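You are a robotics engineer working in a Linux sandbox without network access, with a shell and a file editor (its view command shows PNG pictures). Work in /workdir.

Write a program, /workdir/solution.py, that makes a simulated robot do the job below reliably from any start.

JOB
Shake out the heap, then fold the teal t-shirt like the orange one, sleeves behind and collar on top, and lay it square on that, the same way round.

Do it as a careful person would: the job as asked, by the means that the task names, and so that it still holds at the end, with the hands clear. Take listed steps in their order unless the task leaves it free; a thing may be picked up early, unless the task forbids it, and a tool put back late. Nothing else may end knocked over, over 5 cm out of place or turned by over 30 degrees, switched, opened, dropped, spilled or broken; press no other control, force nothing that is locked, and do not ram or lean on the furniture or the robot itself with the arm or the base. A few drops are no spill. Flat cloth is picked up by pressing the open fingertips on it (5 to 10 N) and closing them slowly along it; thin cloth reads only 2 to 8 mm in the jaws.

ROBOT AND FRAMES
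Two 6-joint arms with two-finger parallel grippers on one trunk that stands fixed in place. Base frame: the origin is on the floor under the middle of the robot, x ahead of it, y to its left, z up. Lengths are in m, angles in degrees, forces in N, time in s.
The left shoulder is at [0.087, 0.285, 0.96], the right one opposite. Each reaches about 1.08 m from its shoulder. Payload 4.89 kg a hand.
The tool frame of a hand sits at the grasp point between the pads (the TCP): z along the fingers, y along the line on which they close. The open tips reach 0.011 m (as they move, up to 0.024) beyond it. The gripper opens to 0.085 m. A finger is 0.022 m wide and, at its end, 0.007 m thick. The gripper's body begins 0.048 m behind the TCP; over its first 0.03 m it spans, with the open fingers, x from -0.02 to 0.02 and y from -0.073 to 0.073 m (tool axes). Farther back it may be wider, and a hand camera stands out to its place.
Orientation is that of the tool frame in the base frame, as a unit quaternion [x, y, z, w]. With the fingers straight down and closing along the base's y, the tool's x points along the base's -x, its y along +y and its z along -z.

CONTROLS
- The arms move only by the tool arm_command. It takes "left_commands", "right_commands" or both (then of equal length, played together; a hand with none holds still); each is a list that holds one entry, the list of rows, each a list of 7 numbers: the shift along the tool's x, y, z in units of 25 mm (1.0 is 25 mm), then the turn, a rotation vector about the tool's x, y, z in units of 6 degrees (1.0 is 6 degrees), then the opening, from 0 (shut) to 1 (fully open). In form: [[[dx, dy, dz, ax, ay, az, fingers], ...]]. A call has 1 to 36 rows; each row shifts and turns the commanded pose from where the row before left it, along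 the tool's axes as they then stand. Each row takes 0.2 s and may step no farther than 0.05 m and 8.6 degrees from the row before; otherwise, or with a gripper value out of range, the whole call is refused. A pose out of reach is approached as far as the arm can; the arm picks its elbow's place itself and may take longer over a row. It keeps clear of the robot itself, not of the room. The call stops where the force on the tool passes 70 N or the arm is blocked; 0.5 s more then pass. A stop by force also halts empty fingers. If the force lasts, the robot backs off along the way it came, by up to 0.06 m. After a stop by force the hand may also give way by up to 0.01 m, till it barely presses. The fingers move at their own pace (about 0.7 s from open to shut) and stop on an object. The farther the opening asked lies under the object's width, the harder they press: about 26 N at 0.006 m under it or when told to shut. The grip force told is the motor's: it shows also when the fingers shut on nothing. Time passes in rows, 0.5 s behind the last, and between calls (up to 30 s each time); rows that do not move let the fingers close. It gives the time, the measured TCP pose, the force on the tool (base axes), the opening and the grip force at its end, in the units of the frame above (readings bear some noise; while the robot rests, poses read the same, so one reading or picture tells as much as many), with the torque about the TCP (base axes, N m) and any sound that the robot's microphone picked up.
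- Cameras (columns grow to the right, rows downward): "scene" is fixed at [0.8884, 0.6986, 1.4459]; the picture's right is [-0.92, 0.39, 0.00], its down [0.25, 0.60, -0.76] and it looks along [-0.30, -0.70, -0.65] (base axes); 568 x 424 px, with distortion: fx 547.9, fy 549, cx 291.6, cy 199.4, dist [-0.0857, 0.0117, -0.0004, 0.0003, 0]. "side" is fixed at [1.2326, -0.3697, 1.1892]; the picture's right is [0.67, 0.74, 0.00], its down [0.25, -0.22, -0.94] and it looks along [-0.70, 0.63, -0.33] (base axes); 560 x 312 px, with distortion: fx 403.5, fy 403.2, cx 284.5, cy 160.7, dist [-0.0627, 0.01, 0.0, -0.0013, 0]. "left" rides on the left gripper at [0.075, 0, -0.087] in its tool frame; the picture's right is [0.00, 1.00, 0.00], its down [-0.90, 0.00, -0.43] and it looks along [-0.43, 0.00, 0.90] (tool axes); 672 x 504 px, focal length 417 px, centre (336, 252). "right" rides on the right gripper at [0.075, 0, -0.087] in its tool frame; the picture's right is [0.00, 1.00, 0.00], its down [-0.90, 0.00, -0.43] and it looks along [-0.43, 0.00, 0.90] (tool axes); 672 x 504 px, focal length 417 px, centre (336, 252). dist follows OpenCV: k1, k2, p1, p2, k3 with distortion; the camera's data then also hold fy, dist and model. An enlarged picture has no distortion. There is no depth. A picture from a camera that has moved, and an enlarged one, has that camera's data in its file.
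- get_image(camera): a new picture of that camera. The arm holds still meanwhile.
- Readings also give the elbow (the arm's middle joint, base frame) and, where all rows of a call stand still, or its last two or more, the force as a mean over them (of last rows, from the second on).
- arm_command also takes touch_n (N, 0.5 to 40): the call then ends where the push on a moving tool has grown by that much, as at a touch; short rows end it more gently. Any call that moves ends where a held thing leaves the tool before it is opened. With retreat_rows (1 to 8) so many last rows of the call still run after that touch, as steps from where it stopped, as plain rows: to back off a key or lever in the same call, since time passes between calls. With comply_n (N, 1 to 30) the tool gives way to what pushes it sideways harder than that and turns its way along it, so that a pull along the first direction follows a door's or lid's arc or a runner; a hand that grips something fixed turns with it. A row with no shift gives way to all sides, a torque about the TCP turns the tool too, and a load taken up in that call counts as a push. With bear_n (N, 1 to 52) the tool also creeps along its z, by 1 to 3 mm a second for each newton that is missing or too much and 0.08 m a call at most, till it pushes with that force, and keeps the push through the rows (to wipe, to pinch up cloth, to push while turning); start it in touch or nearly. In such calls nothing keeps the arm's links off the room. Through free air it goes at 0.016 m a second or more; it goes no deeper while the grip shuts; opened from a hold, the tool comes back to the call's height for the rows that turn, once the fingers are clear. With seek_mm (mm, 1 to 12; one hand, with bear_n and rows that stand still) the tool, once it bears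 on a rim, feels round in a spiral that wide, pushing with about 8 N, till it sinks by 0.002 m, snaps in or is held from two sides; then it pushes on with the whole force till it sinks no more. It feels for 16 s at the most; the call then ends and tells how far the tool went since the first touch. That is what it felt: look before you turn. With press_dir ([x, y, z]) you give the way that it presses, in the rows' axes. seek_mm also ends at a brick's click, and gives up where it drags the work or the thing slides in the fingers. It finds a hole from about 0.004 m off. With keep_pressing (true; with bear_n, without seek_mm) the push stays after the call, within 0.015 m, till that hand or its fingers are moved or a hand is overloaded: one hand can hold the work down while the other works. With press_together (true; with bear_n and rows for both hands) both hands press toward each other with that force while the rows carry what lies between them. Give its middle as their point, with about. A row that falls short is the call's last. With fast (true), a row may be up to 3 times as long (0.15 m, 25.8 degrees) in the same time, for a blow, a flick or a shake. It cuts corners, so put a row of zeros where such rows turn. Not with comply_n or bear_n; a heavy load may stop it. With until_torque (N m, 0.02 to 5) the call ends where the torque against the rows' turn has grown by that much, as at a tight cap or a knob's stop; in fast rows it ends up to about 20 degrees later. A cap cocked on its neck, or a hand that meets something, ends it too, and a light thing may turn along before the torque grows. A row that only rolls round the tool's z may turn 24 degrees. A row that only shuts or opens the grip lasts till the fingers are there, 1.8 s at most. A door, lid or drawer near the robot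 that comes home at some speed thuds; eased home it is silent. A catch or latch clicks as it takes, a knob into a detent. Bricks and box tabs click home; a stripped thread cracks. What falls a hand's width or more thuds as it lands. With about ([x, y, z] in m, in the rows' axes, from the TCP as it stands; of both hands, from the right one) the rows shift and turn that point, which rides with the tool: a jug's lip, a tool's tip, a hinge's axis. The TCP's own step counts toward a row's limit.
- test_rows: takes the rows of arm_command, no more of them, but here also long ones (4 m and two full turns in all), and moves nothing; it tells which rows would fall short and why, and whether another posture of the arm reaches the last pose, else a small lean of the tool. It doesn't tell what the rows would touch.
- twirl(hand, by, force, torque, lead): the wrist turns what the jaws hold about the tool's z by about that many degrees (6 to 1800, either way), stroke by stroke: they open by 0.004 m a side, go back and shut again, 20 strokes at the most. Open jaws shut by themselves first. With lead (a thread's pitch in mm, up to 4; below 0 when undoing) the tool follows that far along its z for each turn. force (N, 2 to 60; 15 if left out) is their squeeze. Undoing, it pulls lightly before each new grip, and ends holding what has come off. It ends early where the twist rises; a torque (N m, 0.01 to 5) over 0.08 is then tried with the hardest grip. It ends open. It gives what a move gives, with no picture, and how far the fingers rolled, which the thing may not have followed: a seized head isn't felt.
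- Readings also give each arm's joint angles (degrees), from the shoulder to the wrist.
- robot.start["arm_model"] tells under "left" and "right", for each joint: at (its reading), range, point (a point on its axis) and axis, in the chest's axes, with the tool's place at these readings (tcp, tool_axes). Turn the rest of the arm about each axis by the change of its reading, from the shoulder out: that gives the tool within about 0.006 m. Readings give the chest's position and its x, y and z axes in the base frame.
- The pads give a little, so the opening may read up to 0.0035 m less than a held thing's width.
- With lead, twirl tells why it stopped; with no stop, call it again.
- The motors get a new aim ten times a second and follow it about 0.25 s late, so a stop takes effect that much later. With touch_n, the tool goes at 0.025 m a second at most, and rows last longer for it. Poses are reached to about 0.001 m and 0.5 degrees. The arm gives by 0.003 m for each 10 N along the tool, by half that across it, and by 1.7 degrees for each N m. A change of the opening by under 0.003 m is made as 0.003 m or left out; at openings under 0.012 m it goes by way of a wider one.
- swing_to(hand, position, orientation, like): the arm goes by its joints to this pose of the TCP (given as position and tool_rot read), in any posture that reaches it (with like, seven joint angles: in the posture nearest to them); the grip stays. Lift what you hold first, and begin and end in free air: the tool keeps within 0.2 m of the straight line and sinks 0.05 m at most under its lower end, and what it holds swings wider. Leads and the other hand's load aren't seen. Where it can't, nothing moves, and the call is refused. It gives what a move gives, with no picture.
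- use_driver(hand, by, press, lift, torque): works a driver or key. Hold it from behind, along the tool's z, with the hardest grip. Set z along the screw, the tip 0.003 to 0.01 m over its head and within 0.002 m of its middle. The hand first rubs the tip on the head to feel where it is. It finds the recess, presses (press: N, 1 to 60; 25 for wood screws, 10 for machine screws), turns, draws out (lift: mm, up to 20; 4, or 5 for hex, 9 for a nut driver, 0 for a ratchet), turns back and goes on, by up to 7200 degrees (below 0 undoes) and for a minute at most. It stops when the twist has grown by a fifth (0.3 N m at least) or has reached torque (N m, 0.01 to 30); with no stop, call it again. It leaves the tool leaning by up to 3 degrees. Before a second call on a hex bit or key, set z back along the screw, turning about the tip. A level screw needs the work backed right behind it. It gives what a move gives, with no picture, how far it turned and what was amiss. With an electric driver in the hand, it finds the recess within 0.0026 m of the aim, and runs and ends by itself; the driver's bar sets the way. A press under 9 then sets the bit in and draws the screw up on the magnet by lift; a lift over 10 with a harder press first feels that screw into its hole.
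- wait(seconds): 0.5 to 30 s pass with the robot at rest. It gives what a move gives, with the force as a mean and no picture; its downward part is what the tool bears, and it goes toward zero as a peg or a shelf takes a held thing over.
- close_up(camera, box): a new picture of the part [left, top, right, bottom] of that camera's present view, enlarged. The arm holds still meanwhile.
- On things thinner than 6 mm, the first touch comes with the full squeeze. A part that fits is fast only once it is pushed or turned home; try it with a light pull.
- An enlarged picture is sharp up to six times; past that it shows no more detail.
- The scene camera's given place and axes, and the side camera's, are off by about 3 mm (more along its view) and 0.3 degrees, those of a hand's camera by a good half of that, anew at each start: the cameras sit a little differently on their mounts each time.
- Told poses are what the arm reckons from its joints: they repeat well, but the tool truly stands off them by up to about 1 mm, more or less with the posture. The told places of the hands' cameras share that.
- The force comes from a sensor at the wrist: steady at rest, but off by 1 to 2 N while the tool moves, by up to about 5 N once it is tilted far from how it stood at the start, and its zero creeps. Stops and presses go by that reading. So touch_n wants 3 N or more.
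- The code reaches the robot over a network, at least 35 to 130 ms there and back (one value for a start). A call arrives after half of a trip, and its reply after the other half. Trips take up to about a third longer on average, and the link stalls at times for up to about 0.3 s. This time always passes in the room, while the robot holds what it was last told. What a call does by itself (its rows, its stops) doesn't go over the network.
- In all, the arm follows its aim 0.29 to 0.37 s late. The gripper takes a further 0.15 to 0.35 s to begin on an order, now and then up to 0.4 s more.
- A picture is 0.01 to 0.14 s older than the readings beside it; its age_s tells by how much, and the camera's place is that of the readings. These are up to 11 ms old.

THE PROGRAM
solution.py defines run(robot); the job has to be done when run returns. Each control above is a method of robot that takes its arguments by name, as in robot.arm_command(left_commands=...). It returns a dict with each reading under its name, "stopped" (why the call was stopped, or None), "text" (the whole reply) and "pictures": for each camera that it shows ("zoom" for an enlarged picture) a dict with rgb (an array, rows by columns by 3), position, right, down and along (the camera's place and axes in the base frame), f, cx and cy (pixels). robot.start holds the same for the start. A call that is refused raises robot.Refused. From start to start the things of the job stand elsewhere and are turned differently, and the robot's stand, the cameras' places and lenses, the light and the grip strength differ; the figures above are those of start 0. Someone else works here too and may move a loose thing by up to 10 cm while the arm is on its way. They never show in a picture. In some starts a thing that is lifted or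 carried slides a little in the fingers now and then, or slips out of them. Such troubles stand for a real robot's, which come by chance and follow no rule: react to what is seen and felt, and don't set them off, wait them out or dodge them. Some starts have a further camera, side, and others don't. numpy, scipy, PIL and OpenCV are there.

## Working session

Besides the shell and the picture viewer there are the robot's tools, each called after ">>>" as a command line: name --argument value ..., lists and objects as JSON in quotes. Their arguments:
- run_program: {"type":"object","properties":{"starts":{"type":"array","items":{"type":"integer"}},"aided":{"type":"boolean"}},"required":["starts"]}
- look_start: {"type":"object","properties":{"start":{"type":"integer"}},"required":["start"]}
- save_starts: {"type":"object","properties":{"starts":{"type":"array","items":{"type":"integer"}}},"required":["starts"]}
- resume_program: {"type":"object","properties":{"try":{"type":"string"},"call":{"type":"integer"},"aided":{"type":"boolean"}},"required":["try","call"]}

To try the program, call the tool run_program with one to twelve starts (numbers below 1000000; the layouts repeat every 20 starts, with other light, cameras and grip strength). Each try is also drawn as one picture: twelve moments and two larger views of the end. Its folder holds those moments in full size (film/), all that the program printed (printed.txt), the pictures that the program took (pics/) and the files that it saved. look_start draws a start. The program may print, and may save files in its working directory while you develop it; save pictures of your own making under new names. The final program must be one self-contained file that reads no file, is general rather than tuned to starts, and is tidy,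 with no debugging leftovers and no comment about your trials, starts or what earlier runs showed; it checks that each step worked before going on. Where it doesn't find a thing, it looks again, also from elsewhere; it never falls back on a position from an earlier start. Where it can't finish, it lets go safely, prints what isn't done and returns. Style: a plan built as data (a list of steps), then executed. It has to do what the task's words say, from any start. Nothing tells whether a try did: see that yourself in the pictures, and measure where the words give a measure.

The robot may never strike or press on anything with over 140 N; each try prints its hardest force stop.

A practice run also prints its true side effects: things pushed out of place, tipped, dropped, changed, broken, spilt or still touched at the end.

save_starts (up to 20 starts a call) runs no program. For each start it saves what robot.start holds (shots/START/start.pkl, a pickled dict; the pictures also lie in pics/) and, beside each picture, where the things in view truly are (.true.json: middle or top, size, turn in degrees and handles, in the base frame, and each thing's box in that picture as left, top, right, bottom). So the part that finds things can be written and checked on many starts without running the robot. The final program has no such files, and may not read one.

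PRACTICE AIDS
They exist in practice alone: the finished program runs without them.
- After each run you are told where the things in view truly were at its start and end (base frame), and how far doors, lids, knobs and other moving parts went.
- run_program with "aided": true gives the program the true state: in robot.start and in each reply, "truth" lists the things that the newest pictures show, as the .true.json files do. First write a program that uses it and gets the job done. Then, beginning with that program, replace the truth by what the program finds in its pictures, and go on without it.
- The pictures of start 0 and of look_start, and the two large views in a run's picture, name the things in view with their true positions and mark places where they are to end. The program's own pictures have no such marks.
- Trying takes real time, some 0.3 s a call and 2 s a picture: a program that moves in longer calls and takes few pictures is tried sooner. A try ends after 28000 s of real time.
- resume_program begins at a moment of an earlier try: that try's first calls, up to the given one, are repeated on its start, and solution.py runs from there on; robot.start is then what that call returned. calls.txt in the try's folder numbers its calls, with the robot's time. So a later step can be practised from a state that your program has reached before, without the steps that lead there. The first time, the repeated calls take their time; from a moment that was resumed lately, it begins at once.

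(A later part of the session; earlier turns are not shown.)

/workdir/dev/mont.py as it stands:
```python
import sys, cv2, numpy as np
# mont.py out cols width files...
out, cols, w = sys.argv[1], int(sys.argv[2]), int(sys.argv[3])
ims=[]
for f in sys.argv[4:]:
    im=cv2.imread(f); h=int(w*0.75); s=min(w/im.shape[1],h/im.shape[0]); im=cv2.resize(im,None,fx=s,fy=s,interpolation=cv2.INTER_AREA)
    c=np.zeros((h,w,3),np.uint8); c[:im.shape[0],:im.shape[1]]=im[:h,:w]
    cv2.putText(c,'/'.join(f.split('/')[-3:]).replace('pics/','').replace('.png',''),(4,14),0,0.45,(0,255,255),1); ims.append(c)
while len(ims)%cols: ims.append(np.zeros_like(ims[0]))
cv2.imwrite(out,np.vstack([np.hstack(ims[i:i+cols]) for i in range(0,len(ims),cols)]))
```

View /workdir/mine/m.png

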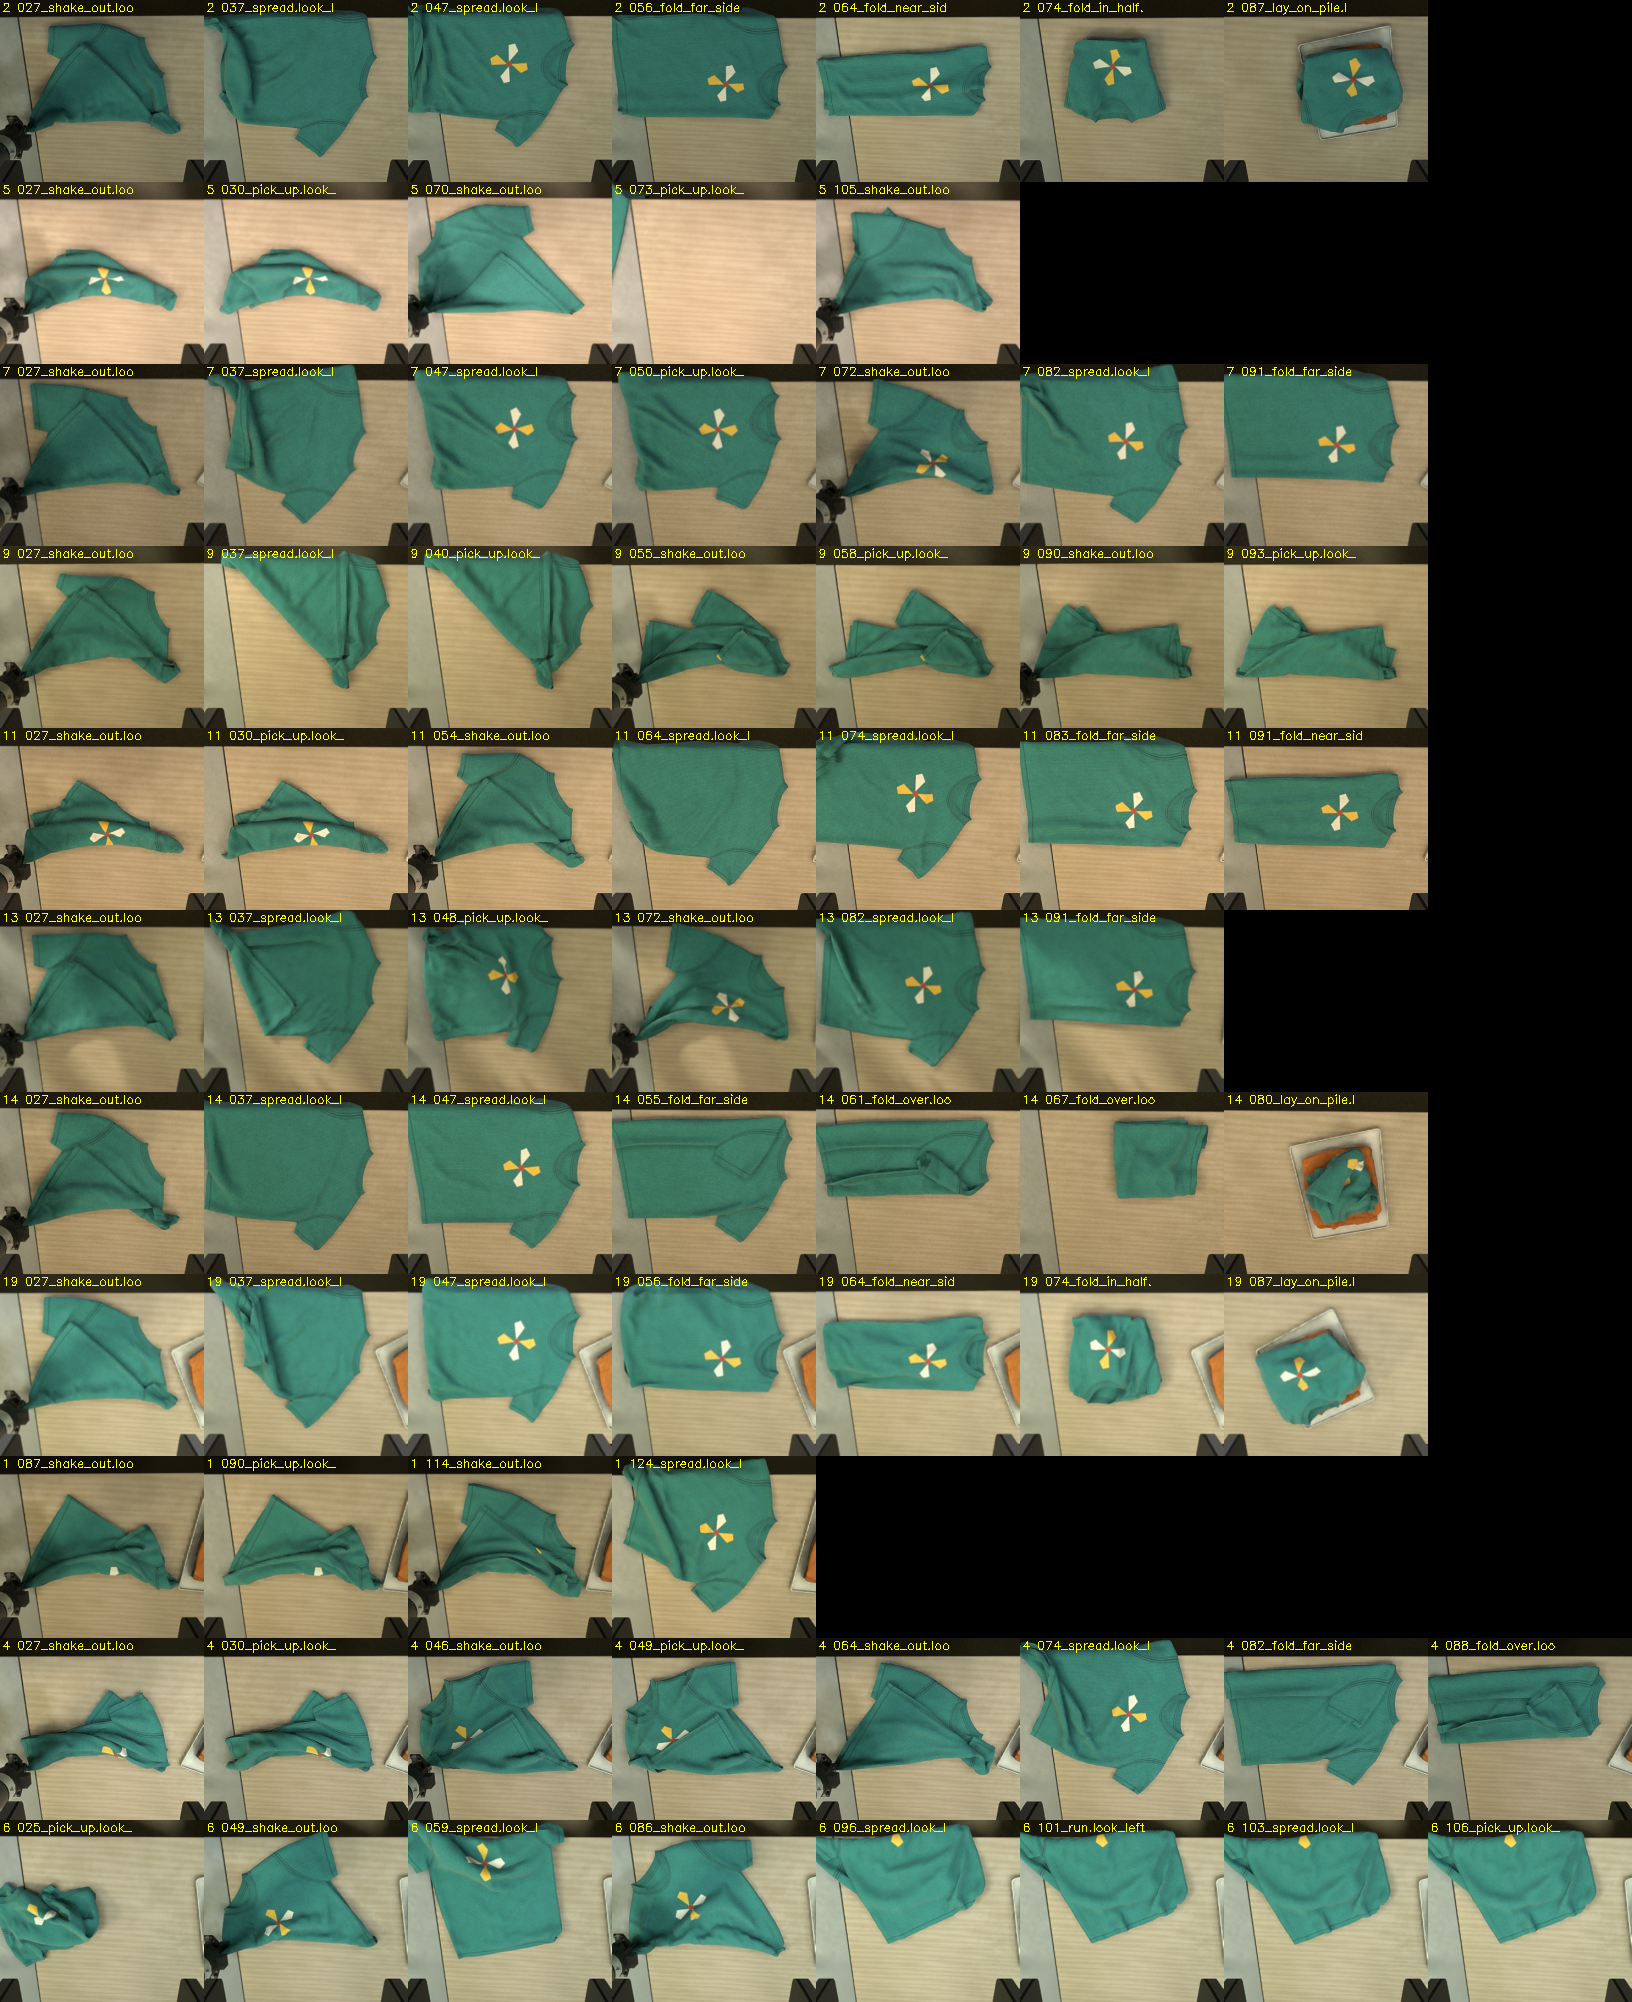

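```bash
cd /workdir; python3 dev/mont.py mine/m.png 4 480 $(for s in 2 19; do ls runs/010_start$s/c*fold_near_side_scene.png runs/010_start$s/c*fold_in_half_scene.png runs/010_start$s/c*lay_on_pile_{scene,right,left}.png | sort | grep -v 'c087\|c085' ; done); tail -42 runs/010_start2/log.txt | cut -c1-200
```

```text
52 119.2/1751 fold_far_side.carry | L 850,320,779 o3.2 F0,-2,1 | R 836,-115,776 o3.2 F-1,1,1 
53 run.fold_far_side PIC scene [[[0.573, -0.104, 0.755], [0.797, -0.124, 0.741], [0.713, 0.25, 0.748], [0.553, 0.262, 0.656]], [0.757, 0.354, 0.742], 0.773, 0.72]
54 121.3/1777 fold_far_side.let_go | L 890,320,832 o29.9 F0,0,0 | R 876,-116,830 o29.9 F-1,0,0 
55 123.3/1781 fold_far_side.look | L 653,159,1316 o84.9 F0,0,1 | R 550,-200,1001 o85.1 F0,0,0 
56 fold_far_side.look PIC left [[[0.579, -0.11, 0.754], [0.801, -0.126, 0.741], [0.714, 0.245, 0.748], [0.556, 0.261, 0.656]], [0.761, 0.348, 0.742], 0.763, 0.74]
    lie [0.758 0.36 ] -88.6 [[-0.196, 0.1], [-0.196, 0.096], [-0.197, 0.092], [-0.195, 0.089], [-0.197, 0.087]] [[0.004, 0.478], [0.012, 0.484], [0.016, 0.486]]
57 126.0/1789 pinch_side.pinch | L 649,319,766 o41.6 F0,0,1 | R 675,-102,766 o42.8 F0,0,0 
58 130.5/1850 pinch_side.pinch | L 650,316,767 o3.7 F0,2,7 | R 675,-99,766 o3.2 F1,-1,6 
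59 133.0/1885 fold_near_side.carry | L 819,325,926 o3.7 F0,0,0 | R 845,-99,927 o3.2 F-1,0,-1 
60 run.fold_near_side PIC scene [[[0.826, -0.107, 0.821], [0.799, -0.126, 0.742], [0.708, 0.248, 0.751], [0.791, 0.279, 0.759]], [0.815, 0.35, 0.806], 0.92, 0.25]
61 135.2/1924 fold_near_side.carry | L 658,325,777 o3.7 F-2,0,0 | R 683,-104,776 o3.2 F2,-1,-3 
62 137.3/1947 fold_near_side.let_go | L 634,324,854 o30.4 F-2,0,0 | R 660,-105,853 o30.4 F3,-1,-3 
63 139.4/1949 fold_near_side.look | L 652,161,1318 o85.1 F0,0,0 | R 550,-200,1000 o85.1 F0,0,0 
64 fold_near_side.look PIC left [[[0.767, -0.103, 0.742], [0.797, -0.125, 0.741], [0.704, 0.251, 0.742], [0.786, 0.277, 0.745]], [0.76, 0.35, 0.755], 0.771, 0.51]
    lie [0.753 0.36 ] -87.6 [[-0.104, 0.096], [-0.096, 0.093], [-0.094, 0.09], [-0.096, 0.086], [-0.092, 0.085]] [[0.005, 0.481], [0.008, 0.48], [0.019, 0.482]]
65 142.8/1960 fold_in_half.pinch | L 687,112,771 o42.3 F-2,0,1 | R 833,117,772 o41.6 F1,0,0 
66 152.5/2141 fold_in_half.pinch | L 693,112,769 o8.0 F-4,0,7 | R 832,117,768 o8.5 F2,-1,7 
67 155.2/2185 fold_in_half.carry | L 691,112,1028 o4.4 F-2,0,0 | R 835,117,1026 o3.2 F1,-1,-2 
68 run.fold_in_half PIC scene [[[0.712, 0.107, 0.784], [0.883, 0.079, 0.768], [0.819, 0.129, 0.814], [0.743, 0.121, 0.807]], [0.774, 0.145, 0.786], 1.019, 0.12]
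69 159.2/2245 fold_in_half.carry | L 871,192,1030 o3.9 F-2,0,1 | R 870,47,1029 o3.2 F2,-1,-3 
70 run.fold_in_half PIC scene [[[0.873, 0.211, 0.788], [0.822, 0.062, 0.777], [0.891, 0.085, 0.814], [0.887, 0.182, 0.811]], [0.9, 0.137, 0.793], 1.028, 0.13]
71 162.4/2302 fold_in_half.carry | L 628,194,783 o3.7 F-2,0,2 | R 629,48,784 o3.2 F2,-1,-4 
72 164.4/2322 fold_in_half.let_go | L 602,201,854 o29.7 F-2,1,1 | R 603,40,855 o29.9 F3,-1,-4 
73 166.8/2324 fold_in_half.look | L 653,160,1316 o85.1 F0,0,0 | R 549,-200,999 o84.9 F0,0,0 
74 fold_in_half.look PIC left [[[0.835, 0.21, 0.754], [0.793, 0.061, 0.741], [0.839, 0.083, 0.752], [0.845, 0.192, 0.747]], [0.865, 0.133, 0.742], 0.78, 0.32]
    bundle [0.746, 0.14, 0.0, 0.234, 0.294]
75 168.4/2328 lay_on_pile.find_pile | L 654,560,1314 o85.1 F0,0,1 | R 551,-200,1000 o84.9 F0,-1,0 
76 lay_on_pile.find_pile PIC left [[[0.835, 0.21, 0.754], [0.793, 0.061, 0.741], [0.839, 0.083, 0.752], [0.845, 0.192, 0.747]], [0.865, 0.133, 0.742], 0.78, 0.32]
77 171.3/2332 lay_on_pile.scoop | L 744,298,780 o60.7 F-1,2,8 | R 551,-199,1000 o84.9 F1,-1,0 
78 174.7/2365 lay_on_pile.scoop | L 742,252,766 o4.4 F-1,2,5 | R 551,-199,1000 o84.9 F0,0,0 
79 run.lay_on_pile PIC scene [[[0.834, 0.214, 0.754], [0.793, 0.061, 0.741], [0.839, 0.084, 0.751], [0.844, 0.196, 0.747]], [0.863, 0.138, 0.742], 0.78, 0.32]
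80 179.1/2454 run.lay_on_pile | L 742,280,885 o4.4 F-1,1,4 | R 590,-31,911 o84.9 F1,-1,-4 
81 run.lay_on_pile PIC right [[[0.794, 0.288, 0.792], [0.786, 0.117, 0.742], [0.832, 0.157, 0.756], [0.801, 0.267, 0.79]], [0.834, 0.218, 0.762], 0.889, 0.25]
82 run.lay_on_pile PIC scene [[[0.796, 0.287, 0.793], [0.786, 0.117, 0.742], [0.832, 0.156, 0.756], [0.803, 0.267, 0.791]], [0.836, 0.218, 0.763], 0.889, 0.25]
83 184.1/2559 lay_on_pile.carry | L 738,748,809 o4.4 F-1,0,6 | R 590,-31,911 o84.9 F1,-1,-4 
84 run.lay_on_pile PIC scene [[[0.805, 0.682, 0.791], [0.841, 0.503, 0.743], [0.861, 0.57, 0.796], [0.807, 0.698, 0.786]], [0.851, 0.645, 0.787], 0.823, 0.31]
85 186.3/2582 lay_on_pile.let_go | L 732,779,875 o35.7 F-1,1,4 | R 590,-31,911 o84.9 F1,-1,-4 
86 188.2/2584 lay_on_pile.look | L 657,561,1316 o85.1 F0,0,0 | R 550,-200,1000 o84.9 F0,0,0 
87 lay_on_pile.look PIC left [[[0.805, 0.683, 0.791], [0.841, 0.503, 0.743], [0.861, 0.569, 0.796], [0.807, 0.698, 0.786]], [0.851, 0.644, 0.787], 0.826, 0.31]
    result [0.003, -0.009, -5.0, 0.228, 0.282]
88 190.0/2587 run.lay_on_pile | L 535,632,1027 o85.1 F-2,1,1 | R 551,-200,1000 o84.9 F0,0,0 
89 run.lay_on_pile PIC left [[[0.805, 0.683, 0.791], [0.841, 0.503, 0.743], [0.861, 0.569, 0.796], [0.807, 0.698, 0.786]], [0.851, 0.644, 0.787], 0.826, 0.31]
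```

View /workdir/mine/m.png

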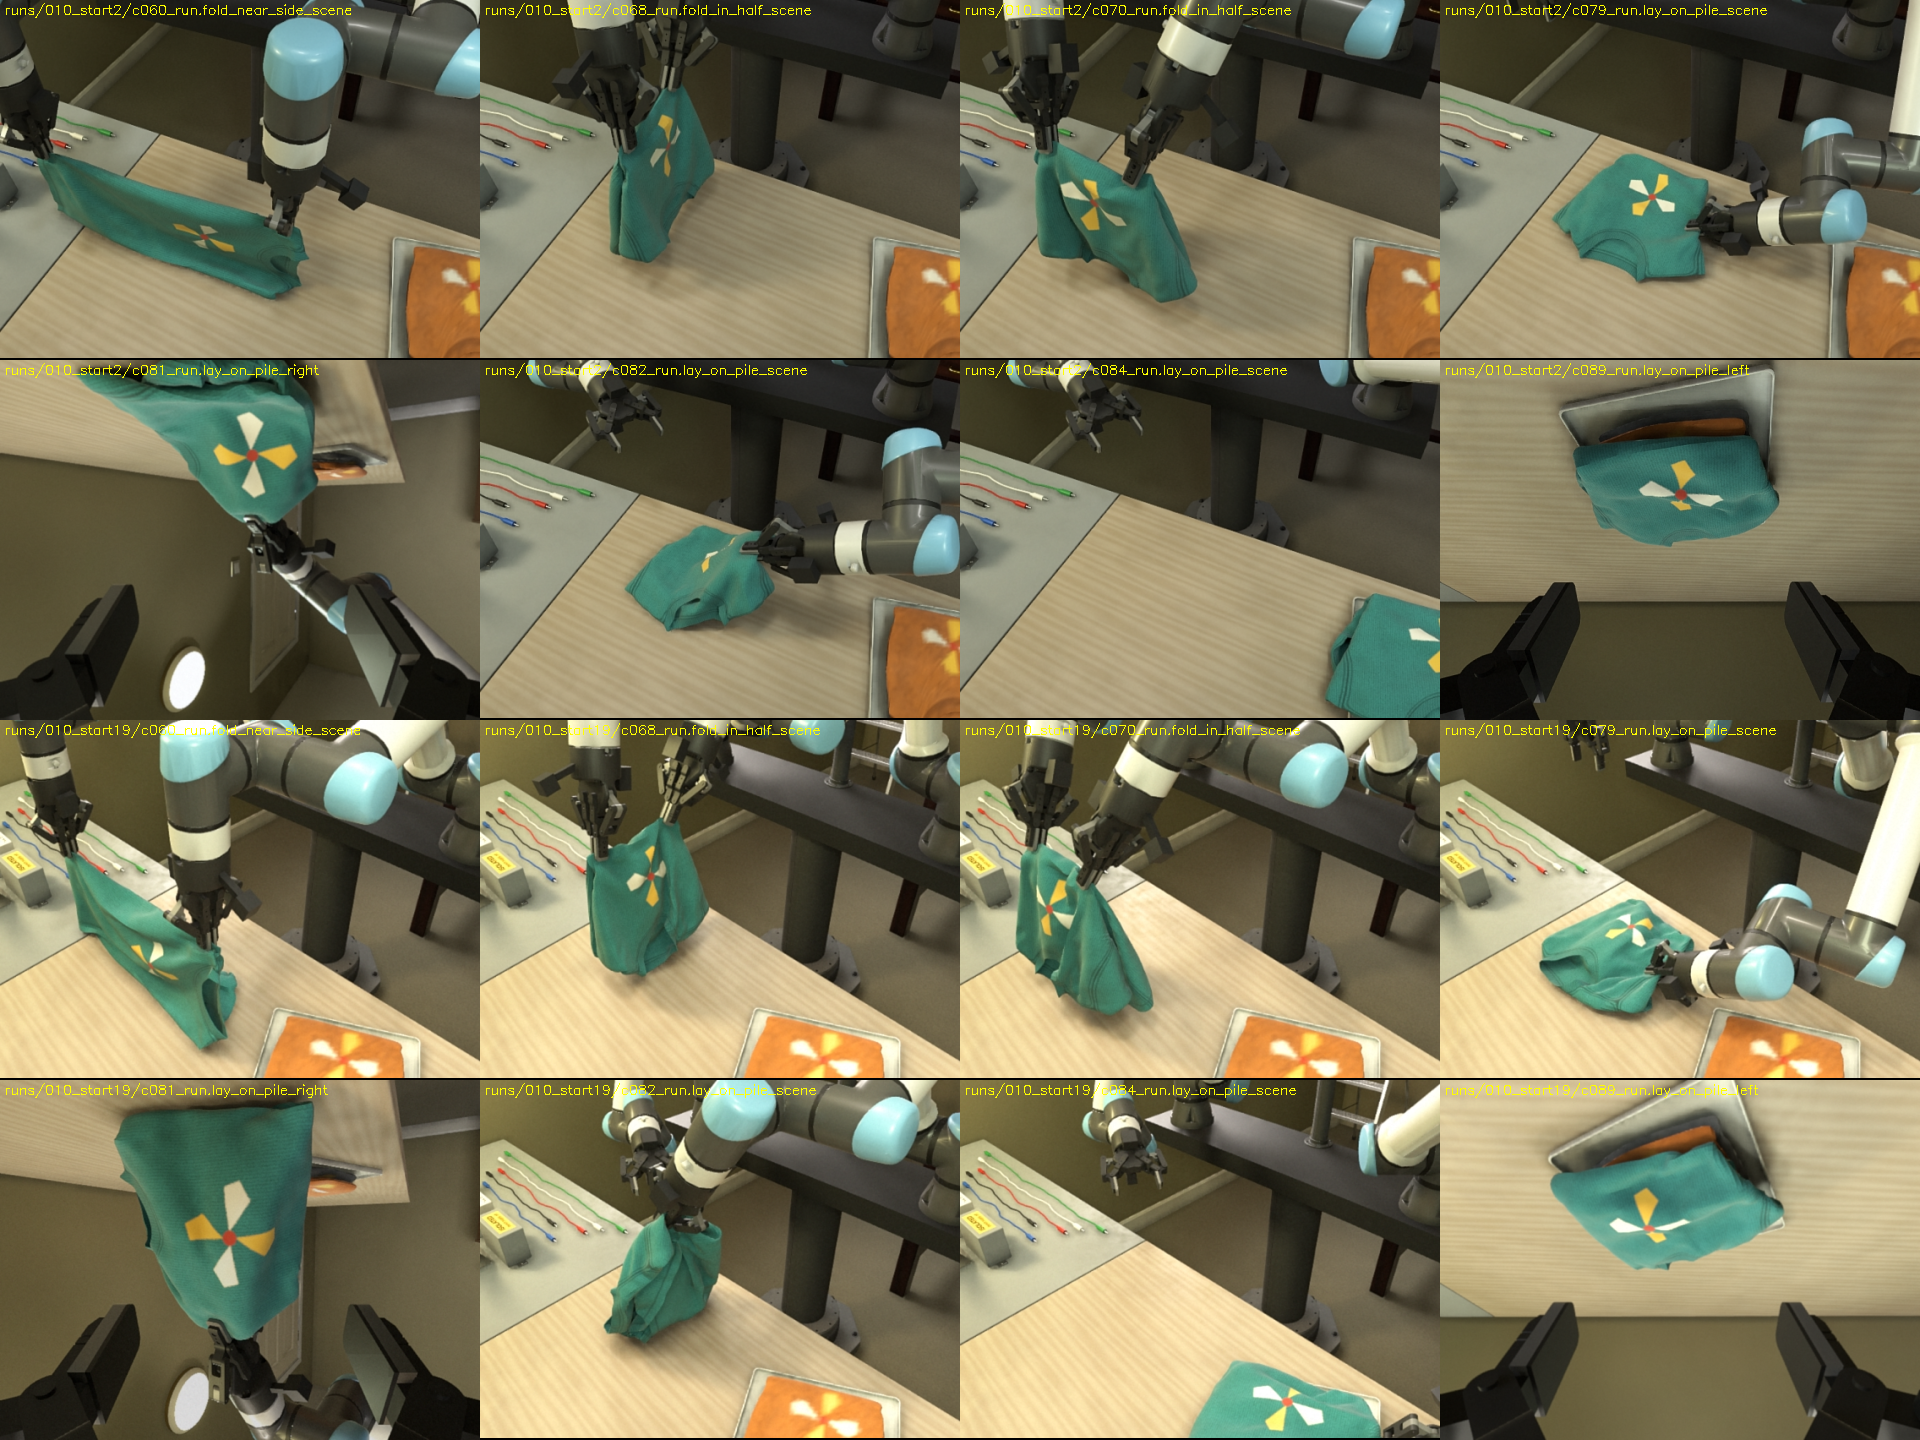

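```bash
cd /workdir; python3 - <<'E'
import cv2,glob,numpy as np
def crop(f,box,s=2): 
    im=cv2.imread(glob.glob(f)[0])[box[1]:box[3],box[0]:box[2]]; return cv2.resize(im,None,fx=s,fy=s,interpolation=cv2.INTER_CUBIC)
b=(130,40,500,240)
r=[crop(f,b,1.7) for f in('runs/010_start4/c088*png','runs/010_start14/c061*png','runs/010_start14/c067*png')]
top=np.hstack(r)
fs=[sorted(glob.glob(f'runs/010_start{s}/c*lay_flat_scene.png'))[0] for s in (2,7,13,19,11,14,9,4)]
ims=[cv2.resize(cv2.imread(f),(471,352)) for f in fs]
for im,f in zip(ims,fs): cv2.putText(im,f[5:22],(4,14),0,.5,(0,255,255),1)
rows=[top[:,:1884],np.hstack(ims[:4]),np.hstack(ims[4:])]
cv2.imwrite('mine/m.png',np.vstack(rows))
E
sed -n 8,32p runs/010_start0/log.txt | cut -c1-150 | grep -v PIC; grep -A3 '^4[2-4] ' runs/010_start13/log.txt | cut -c1-200 | head -8;  grep  '^7[0-4] ' runs/010_start5/log.txt | cut -c1-200; sed -n 1,48p runs/010_start7/log.txt | grep -v PIC | cut -c1-110 | grep '^[0-9]'
```

```text
6 10.4/117 shake_out.pick_up | L 603,320,1089 o85.3 F0,0,-1 | R 777,214,819 o8.8 F0,0,2 
7 14.2/224 shake_out.hang_from | L 603,321,1091 o85.3 F1,0,0 | R 760,50,1480 o8.8 F0,3,2 
    tip [0.668 0.213 1.167]
9 15.7/262 shake_out.take_lowest | L 606,167,1208 o85.3 F0,1,0 | R 760,50,1480 o8.8 F0,3,2 
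11 17.1/294 shake_out.take_lowest | L 574,101,1207 o85.3 F1,1,0 | R 760,50,1480 o8.8 F-1,3,2 
    tip [0.72  0.111 1.269]
13 19.8/358 shake_out.take_lowest | L 724,110,1267 o0.0 F0,2,-1 | R 760,50,1480 o8.8 F0,3,2 
14 22.2/413 shake_out.take_lowest | L 604,320,1091 o85.3 F0,0,-1 | R 760,50,1481 o8.8 F-1,3,2 
    tip [0.667 0.213 1.167]
16 23.8/455 shake_out.take_lowest | L 607,166,1206 o85.3 F0,0,0 | R 760,50,1480 o8.8 F0,3,2 
18 25.3/508 shake_out.take_lowest | L 574,100,1207 o85.3 F0,1,0 | R 760,50,1480 o8.4 F0,3,2 
    tip [0.715 0.11  1.269]
20 27.9/570 shake_out.take_lowest | L 721,108,1276 o0.0 F0,2,-1 | R 760,50,1480 o8.4 F0,3,2 
21 30.4/628 shake_out.take_lowest | L 603,321,1090 o84.8 F1,0,0 | R 760,50,1480 o8.4 F0,3,2 
    tip [0.667 0.213 1.167]
23 32.0/669 shake_out.take_lowest | L 607,167,1206 o84.8 F0,0,0 | R 760,50,1480 o8.4 F0,3,2 
25 33.5/702 shake_out.take_lowest | L 574,101,1206 o84.8 F0,2,0 | R 760,50,1480 o8.4 F0,3,2 
42 89.8/1320 shake.carry | L 859,271,1266 o3.2 F1,-13,-3 | R 860,-40,1206 o3.2 F-1,14,3 
43 spread.lay_flat PIC scene [[[0.827, -0.03, 1.132], [0.877, -0.028, 0.847], [0.829, 0.229, 0.81], [0.894, 0.244, 1.197]], [0.886, 0.293, 1.057], 1.254, 0.12]
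44 94.8/1456 lay_flat.carry | L 529,278,788 o2.8 F6,-20,-2 | R 583,-40,776 o3.2 F-5,21,0 
45 95.7/1476 lay_flat.let_go | L 520,265,782 o30.0 F1,3,-2 | R 582,-40,777 o30.0 F-2,0,0 stopped in row 2 (left hand): the force on the tool passed its limit at 70 N (the readings are from after the s
TROUBLE Trouble('stopped in row 2 (left hand): the force on the tool passed its limit at 70 N (the readings are from after the stop); the commanded pose is now the measured one')
46 97.9/1497 come_clear.let_go | L 498,266,860 o44.8 F0,1,-2 | R 560,-40,853 o45.2 F0,-1,0 stops so far: 1, the hardest at 70 N
70 shake_out.look PIC left [[[0.886, 0.398, 0.742], [0.716, 0.135, 0.754], [0.863, -0.158, 0.791], [0.63, 0.184, 0.742]], [0.693, -0.063, 0.744], 0.839, 0.61]
71 135.2/2100 come_clear.let_go | L 657,160,1401 o45.1 F1,-1,1 | R 880,-110,871 o44.8 F0,0,0 
72 137.8/2137 pick_up.look | L 656,161,1315 o85.1 F1,-1,1 | R 549,-199,999 o85.1 F0,0,0 
73 pick_up.look PIC left [[[0.849, -0.174, 0.742], [0.547, -0.107, 0.748], [0.515, -0.215, 0.976], [0.572, -0.05, 0.626]], [0.502, -0.222, 0.769], 1.052, 0.25]
74 140.9/2170 shake_out.pick_up | L 603,319,1091 o85.1 F-1,0,3 | R 549,-199,999 o85.1 F0,0,0 
7 {'path': 'M', 'tuck': 0.21, 'taut': 0.01, 'inset': 0.028, 'gap': 0.05, 'carry': 'sled', 'slope': 70, 'depth'
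1 1.4/2 run.find_pile | L 655,559,1315 o85.2 F0,-1,0 | R 550,-200,1000 o85.2 F1,0,0 
3 3.8/6 pick_up.look | L 654,162,1315 o85.2 F0,0,0 | R 550,-199,1001 o85.2 F0,0,0 
5 6.2/10 shake_out.pick_up | L 603,322,1092 o85.2 F1,1,0 | R 760,215,929 o85.2 F0,0,-1 
6 10.0/92 shake_out.pick_up | L 603,321,1092 o85.2 F1,1,0 | R 788,237,822 o7.2 F0,-1,0 
7 13.7/159 shake_out.hang_from | L 603,320,1090 o85.2 F1,1,0 | R 761,50,1479 o6.8 F-1,-2,0 
9 15.1/179 shake_out.take_lowest | L 608,168,1225 o85.2 F1,2,-1 | R 761,51,1478 o6.8 F-1,-2,-1 
11 16.6/199 shake_out.take_lowest | L 575,100,1223 o85.2 F0,1,-1 | R 761,50,1478 o6.8 F-1,-2,0 
13 21.1/256 shake_out.take_lowest | L 739,117,1254 o4.0 F1,1,-1 | R 761,50,1478 o6.8 F-1,-1,0 
14 23.8/310 shake_out.hand_over | L 750,220,1360 o4.0 F-1,0,-1 | R 667,-36,1360 o85.2 F-2,-2,1 
15 25.8/331 shake_out.hang_from | L 740,200,1480 o4.0 F0,1,-1 | R 659,-102,1091 o85.2 F-1,-1,0 
17 27.2/347 shake_out.take_lowest | L 739,200,1480 o4.0 F1,1,-1 | R 622,47,1015 o85.2 F-1,-2,0 
19 28.6/362 shake_out.take_lowest | L 740,200,1479 o4.0 F1,0,-2 | R 574,103,1013 o85.2 F-1,-3,1 
21 32.5/409 shake_out.take_lowest | L 739,200,1480 o4.0 F0,1,-2 | R 704,207,1004 o2.4 F-2,-2,0 
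22 36.4/486 shake_out.carry | L 661,371,1181 o3.6 F0,1,-1 | R 658,-95,1179 o2.4 F0,0,0 
23 38.9/527 shake.carry | L 639,369,1162 o3.6 F1,0,-1 | R 641,-94,1160 o2.4 F0,0,0 
24 42.8/586 shake_out.carry | L 887,371,790 o3.6 F0,0,-1 | R 886,-93,791 o2.4 F0,0,-1 
25 45.7/620 shake_out.let_go | L 881,371,874 o45.6 F0,0,-1 | R 885,-92,791 o2.4 F0,-1,0 
26 47.4/644 shake_out.look | L 654,160,1316 o84.8 F1,0,0 | R 885,-92,791 o2.4 F0,0,0 
28 50.1/680 shake_out.pinch | L 603,46,767 o42.4 F0,0,0 | R 885,-93,792 o2.4 F0,0,0 
29 54.5/771 shake_out.pinch | L 605,44,767 o3.6 F-1,1,7 | R 885,-93,792 o2.4 F0,0,0 
30 57.2/847 lift_line.carry | L 820,270,1262 o3.2 F0,0,-1 | R 819,-52,1219 o2.4 F0,0,0 
31 60.2/888 lift_line.tighten | L 821,270,1261 o3.2 F1,-2,-1 | R 821,-112,1219 o2.4 F0,2,0 
32 62.6/944 shake.carry | L 859,272,1267 o3.2 F0,-1,-1 | R 858,-104,1223 o2.4 F0,1,1 
34 68.4/1080 lay_flat.carry | L 542,272,782 o2.8 F0,0,0 | R 586,-102,774 o2.4 F0,0,0 
35 70.5/1120 lay_flat.let_go | L 520,273,859 o30.0 F1,1,-1 | R 563,-103,851 o30.4 F0,0,0 
36 72.8/1123 spread.look | L 656,161,1316 o85.2 F0,0,0 | R 550,-200,1001 o85.2 F0,0,0 
```

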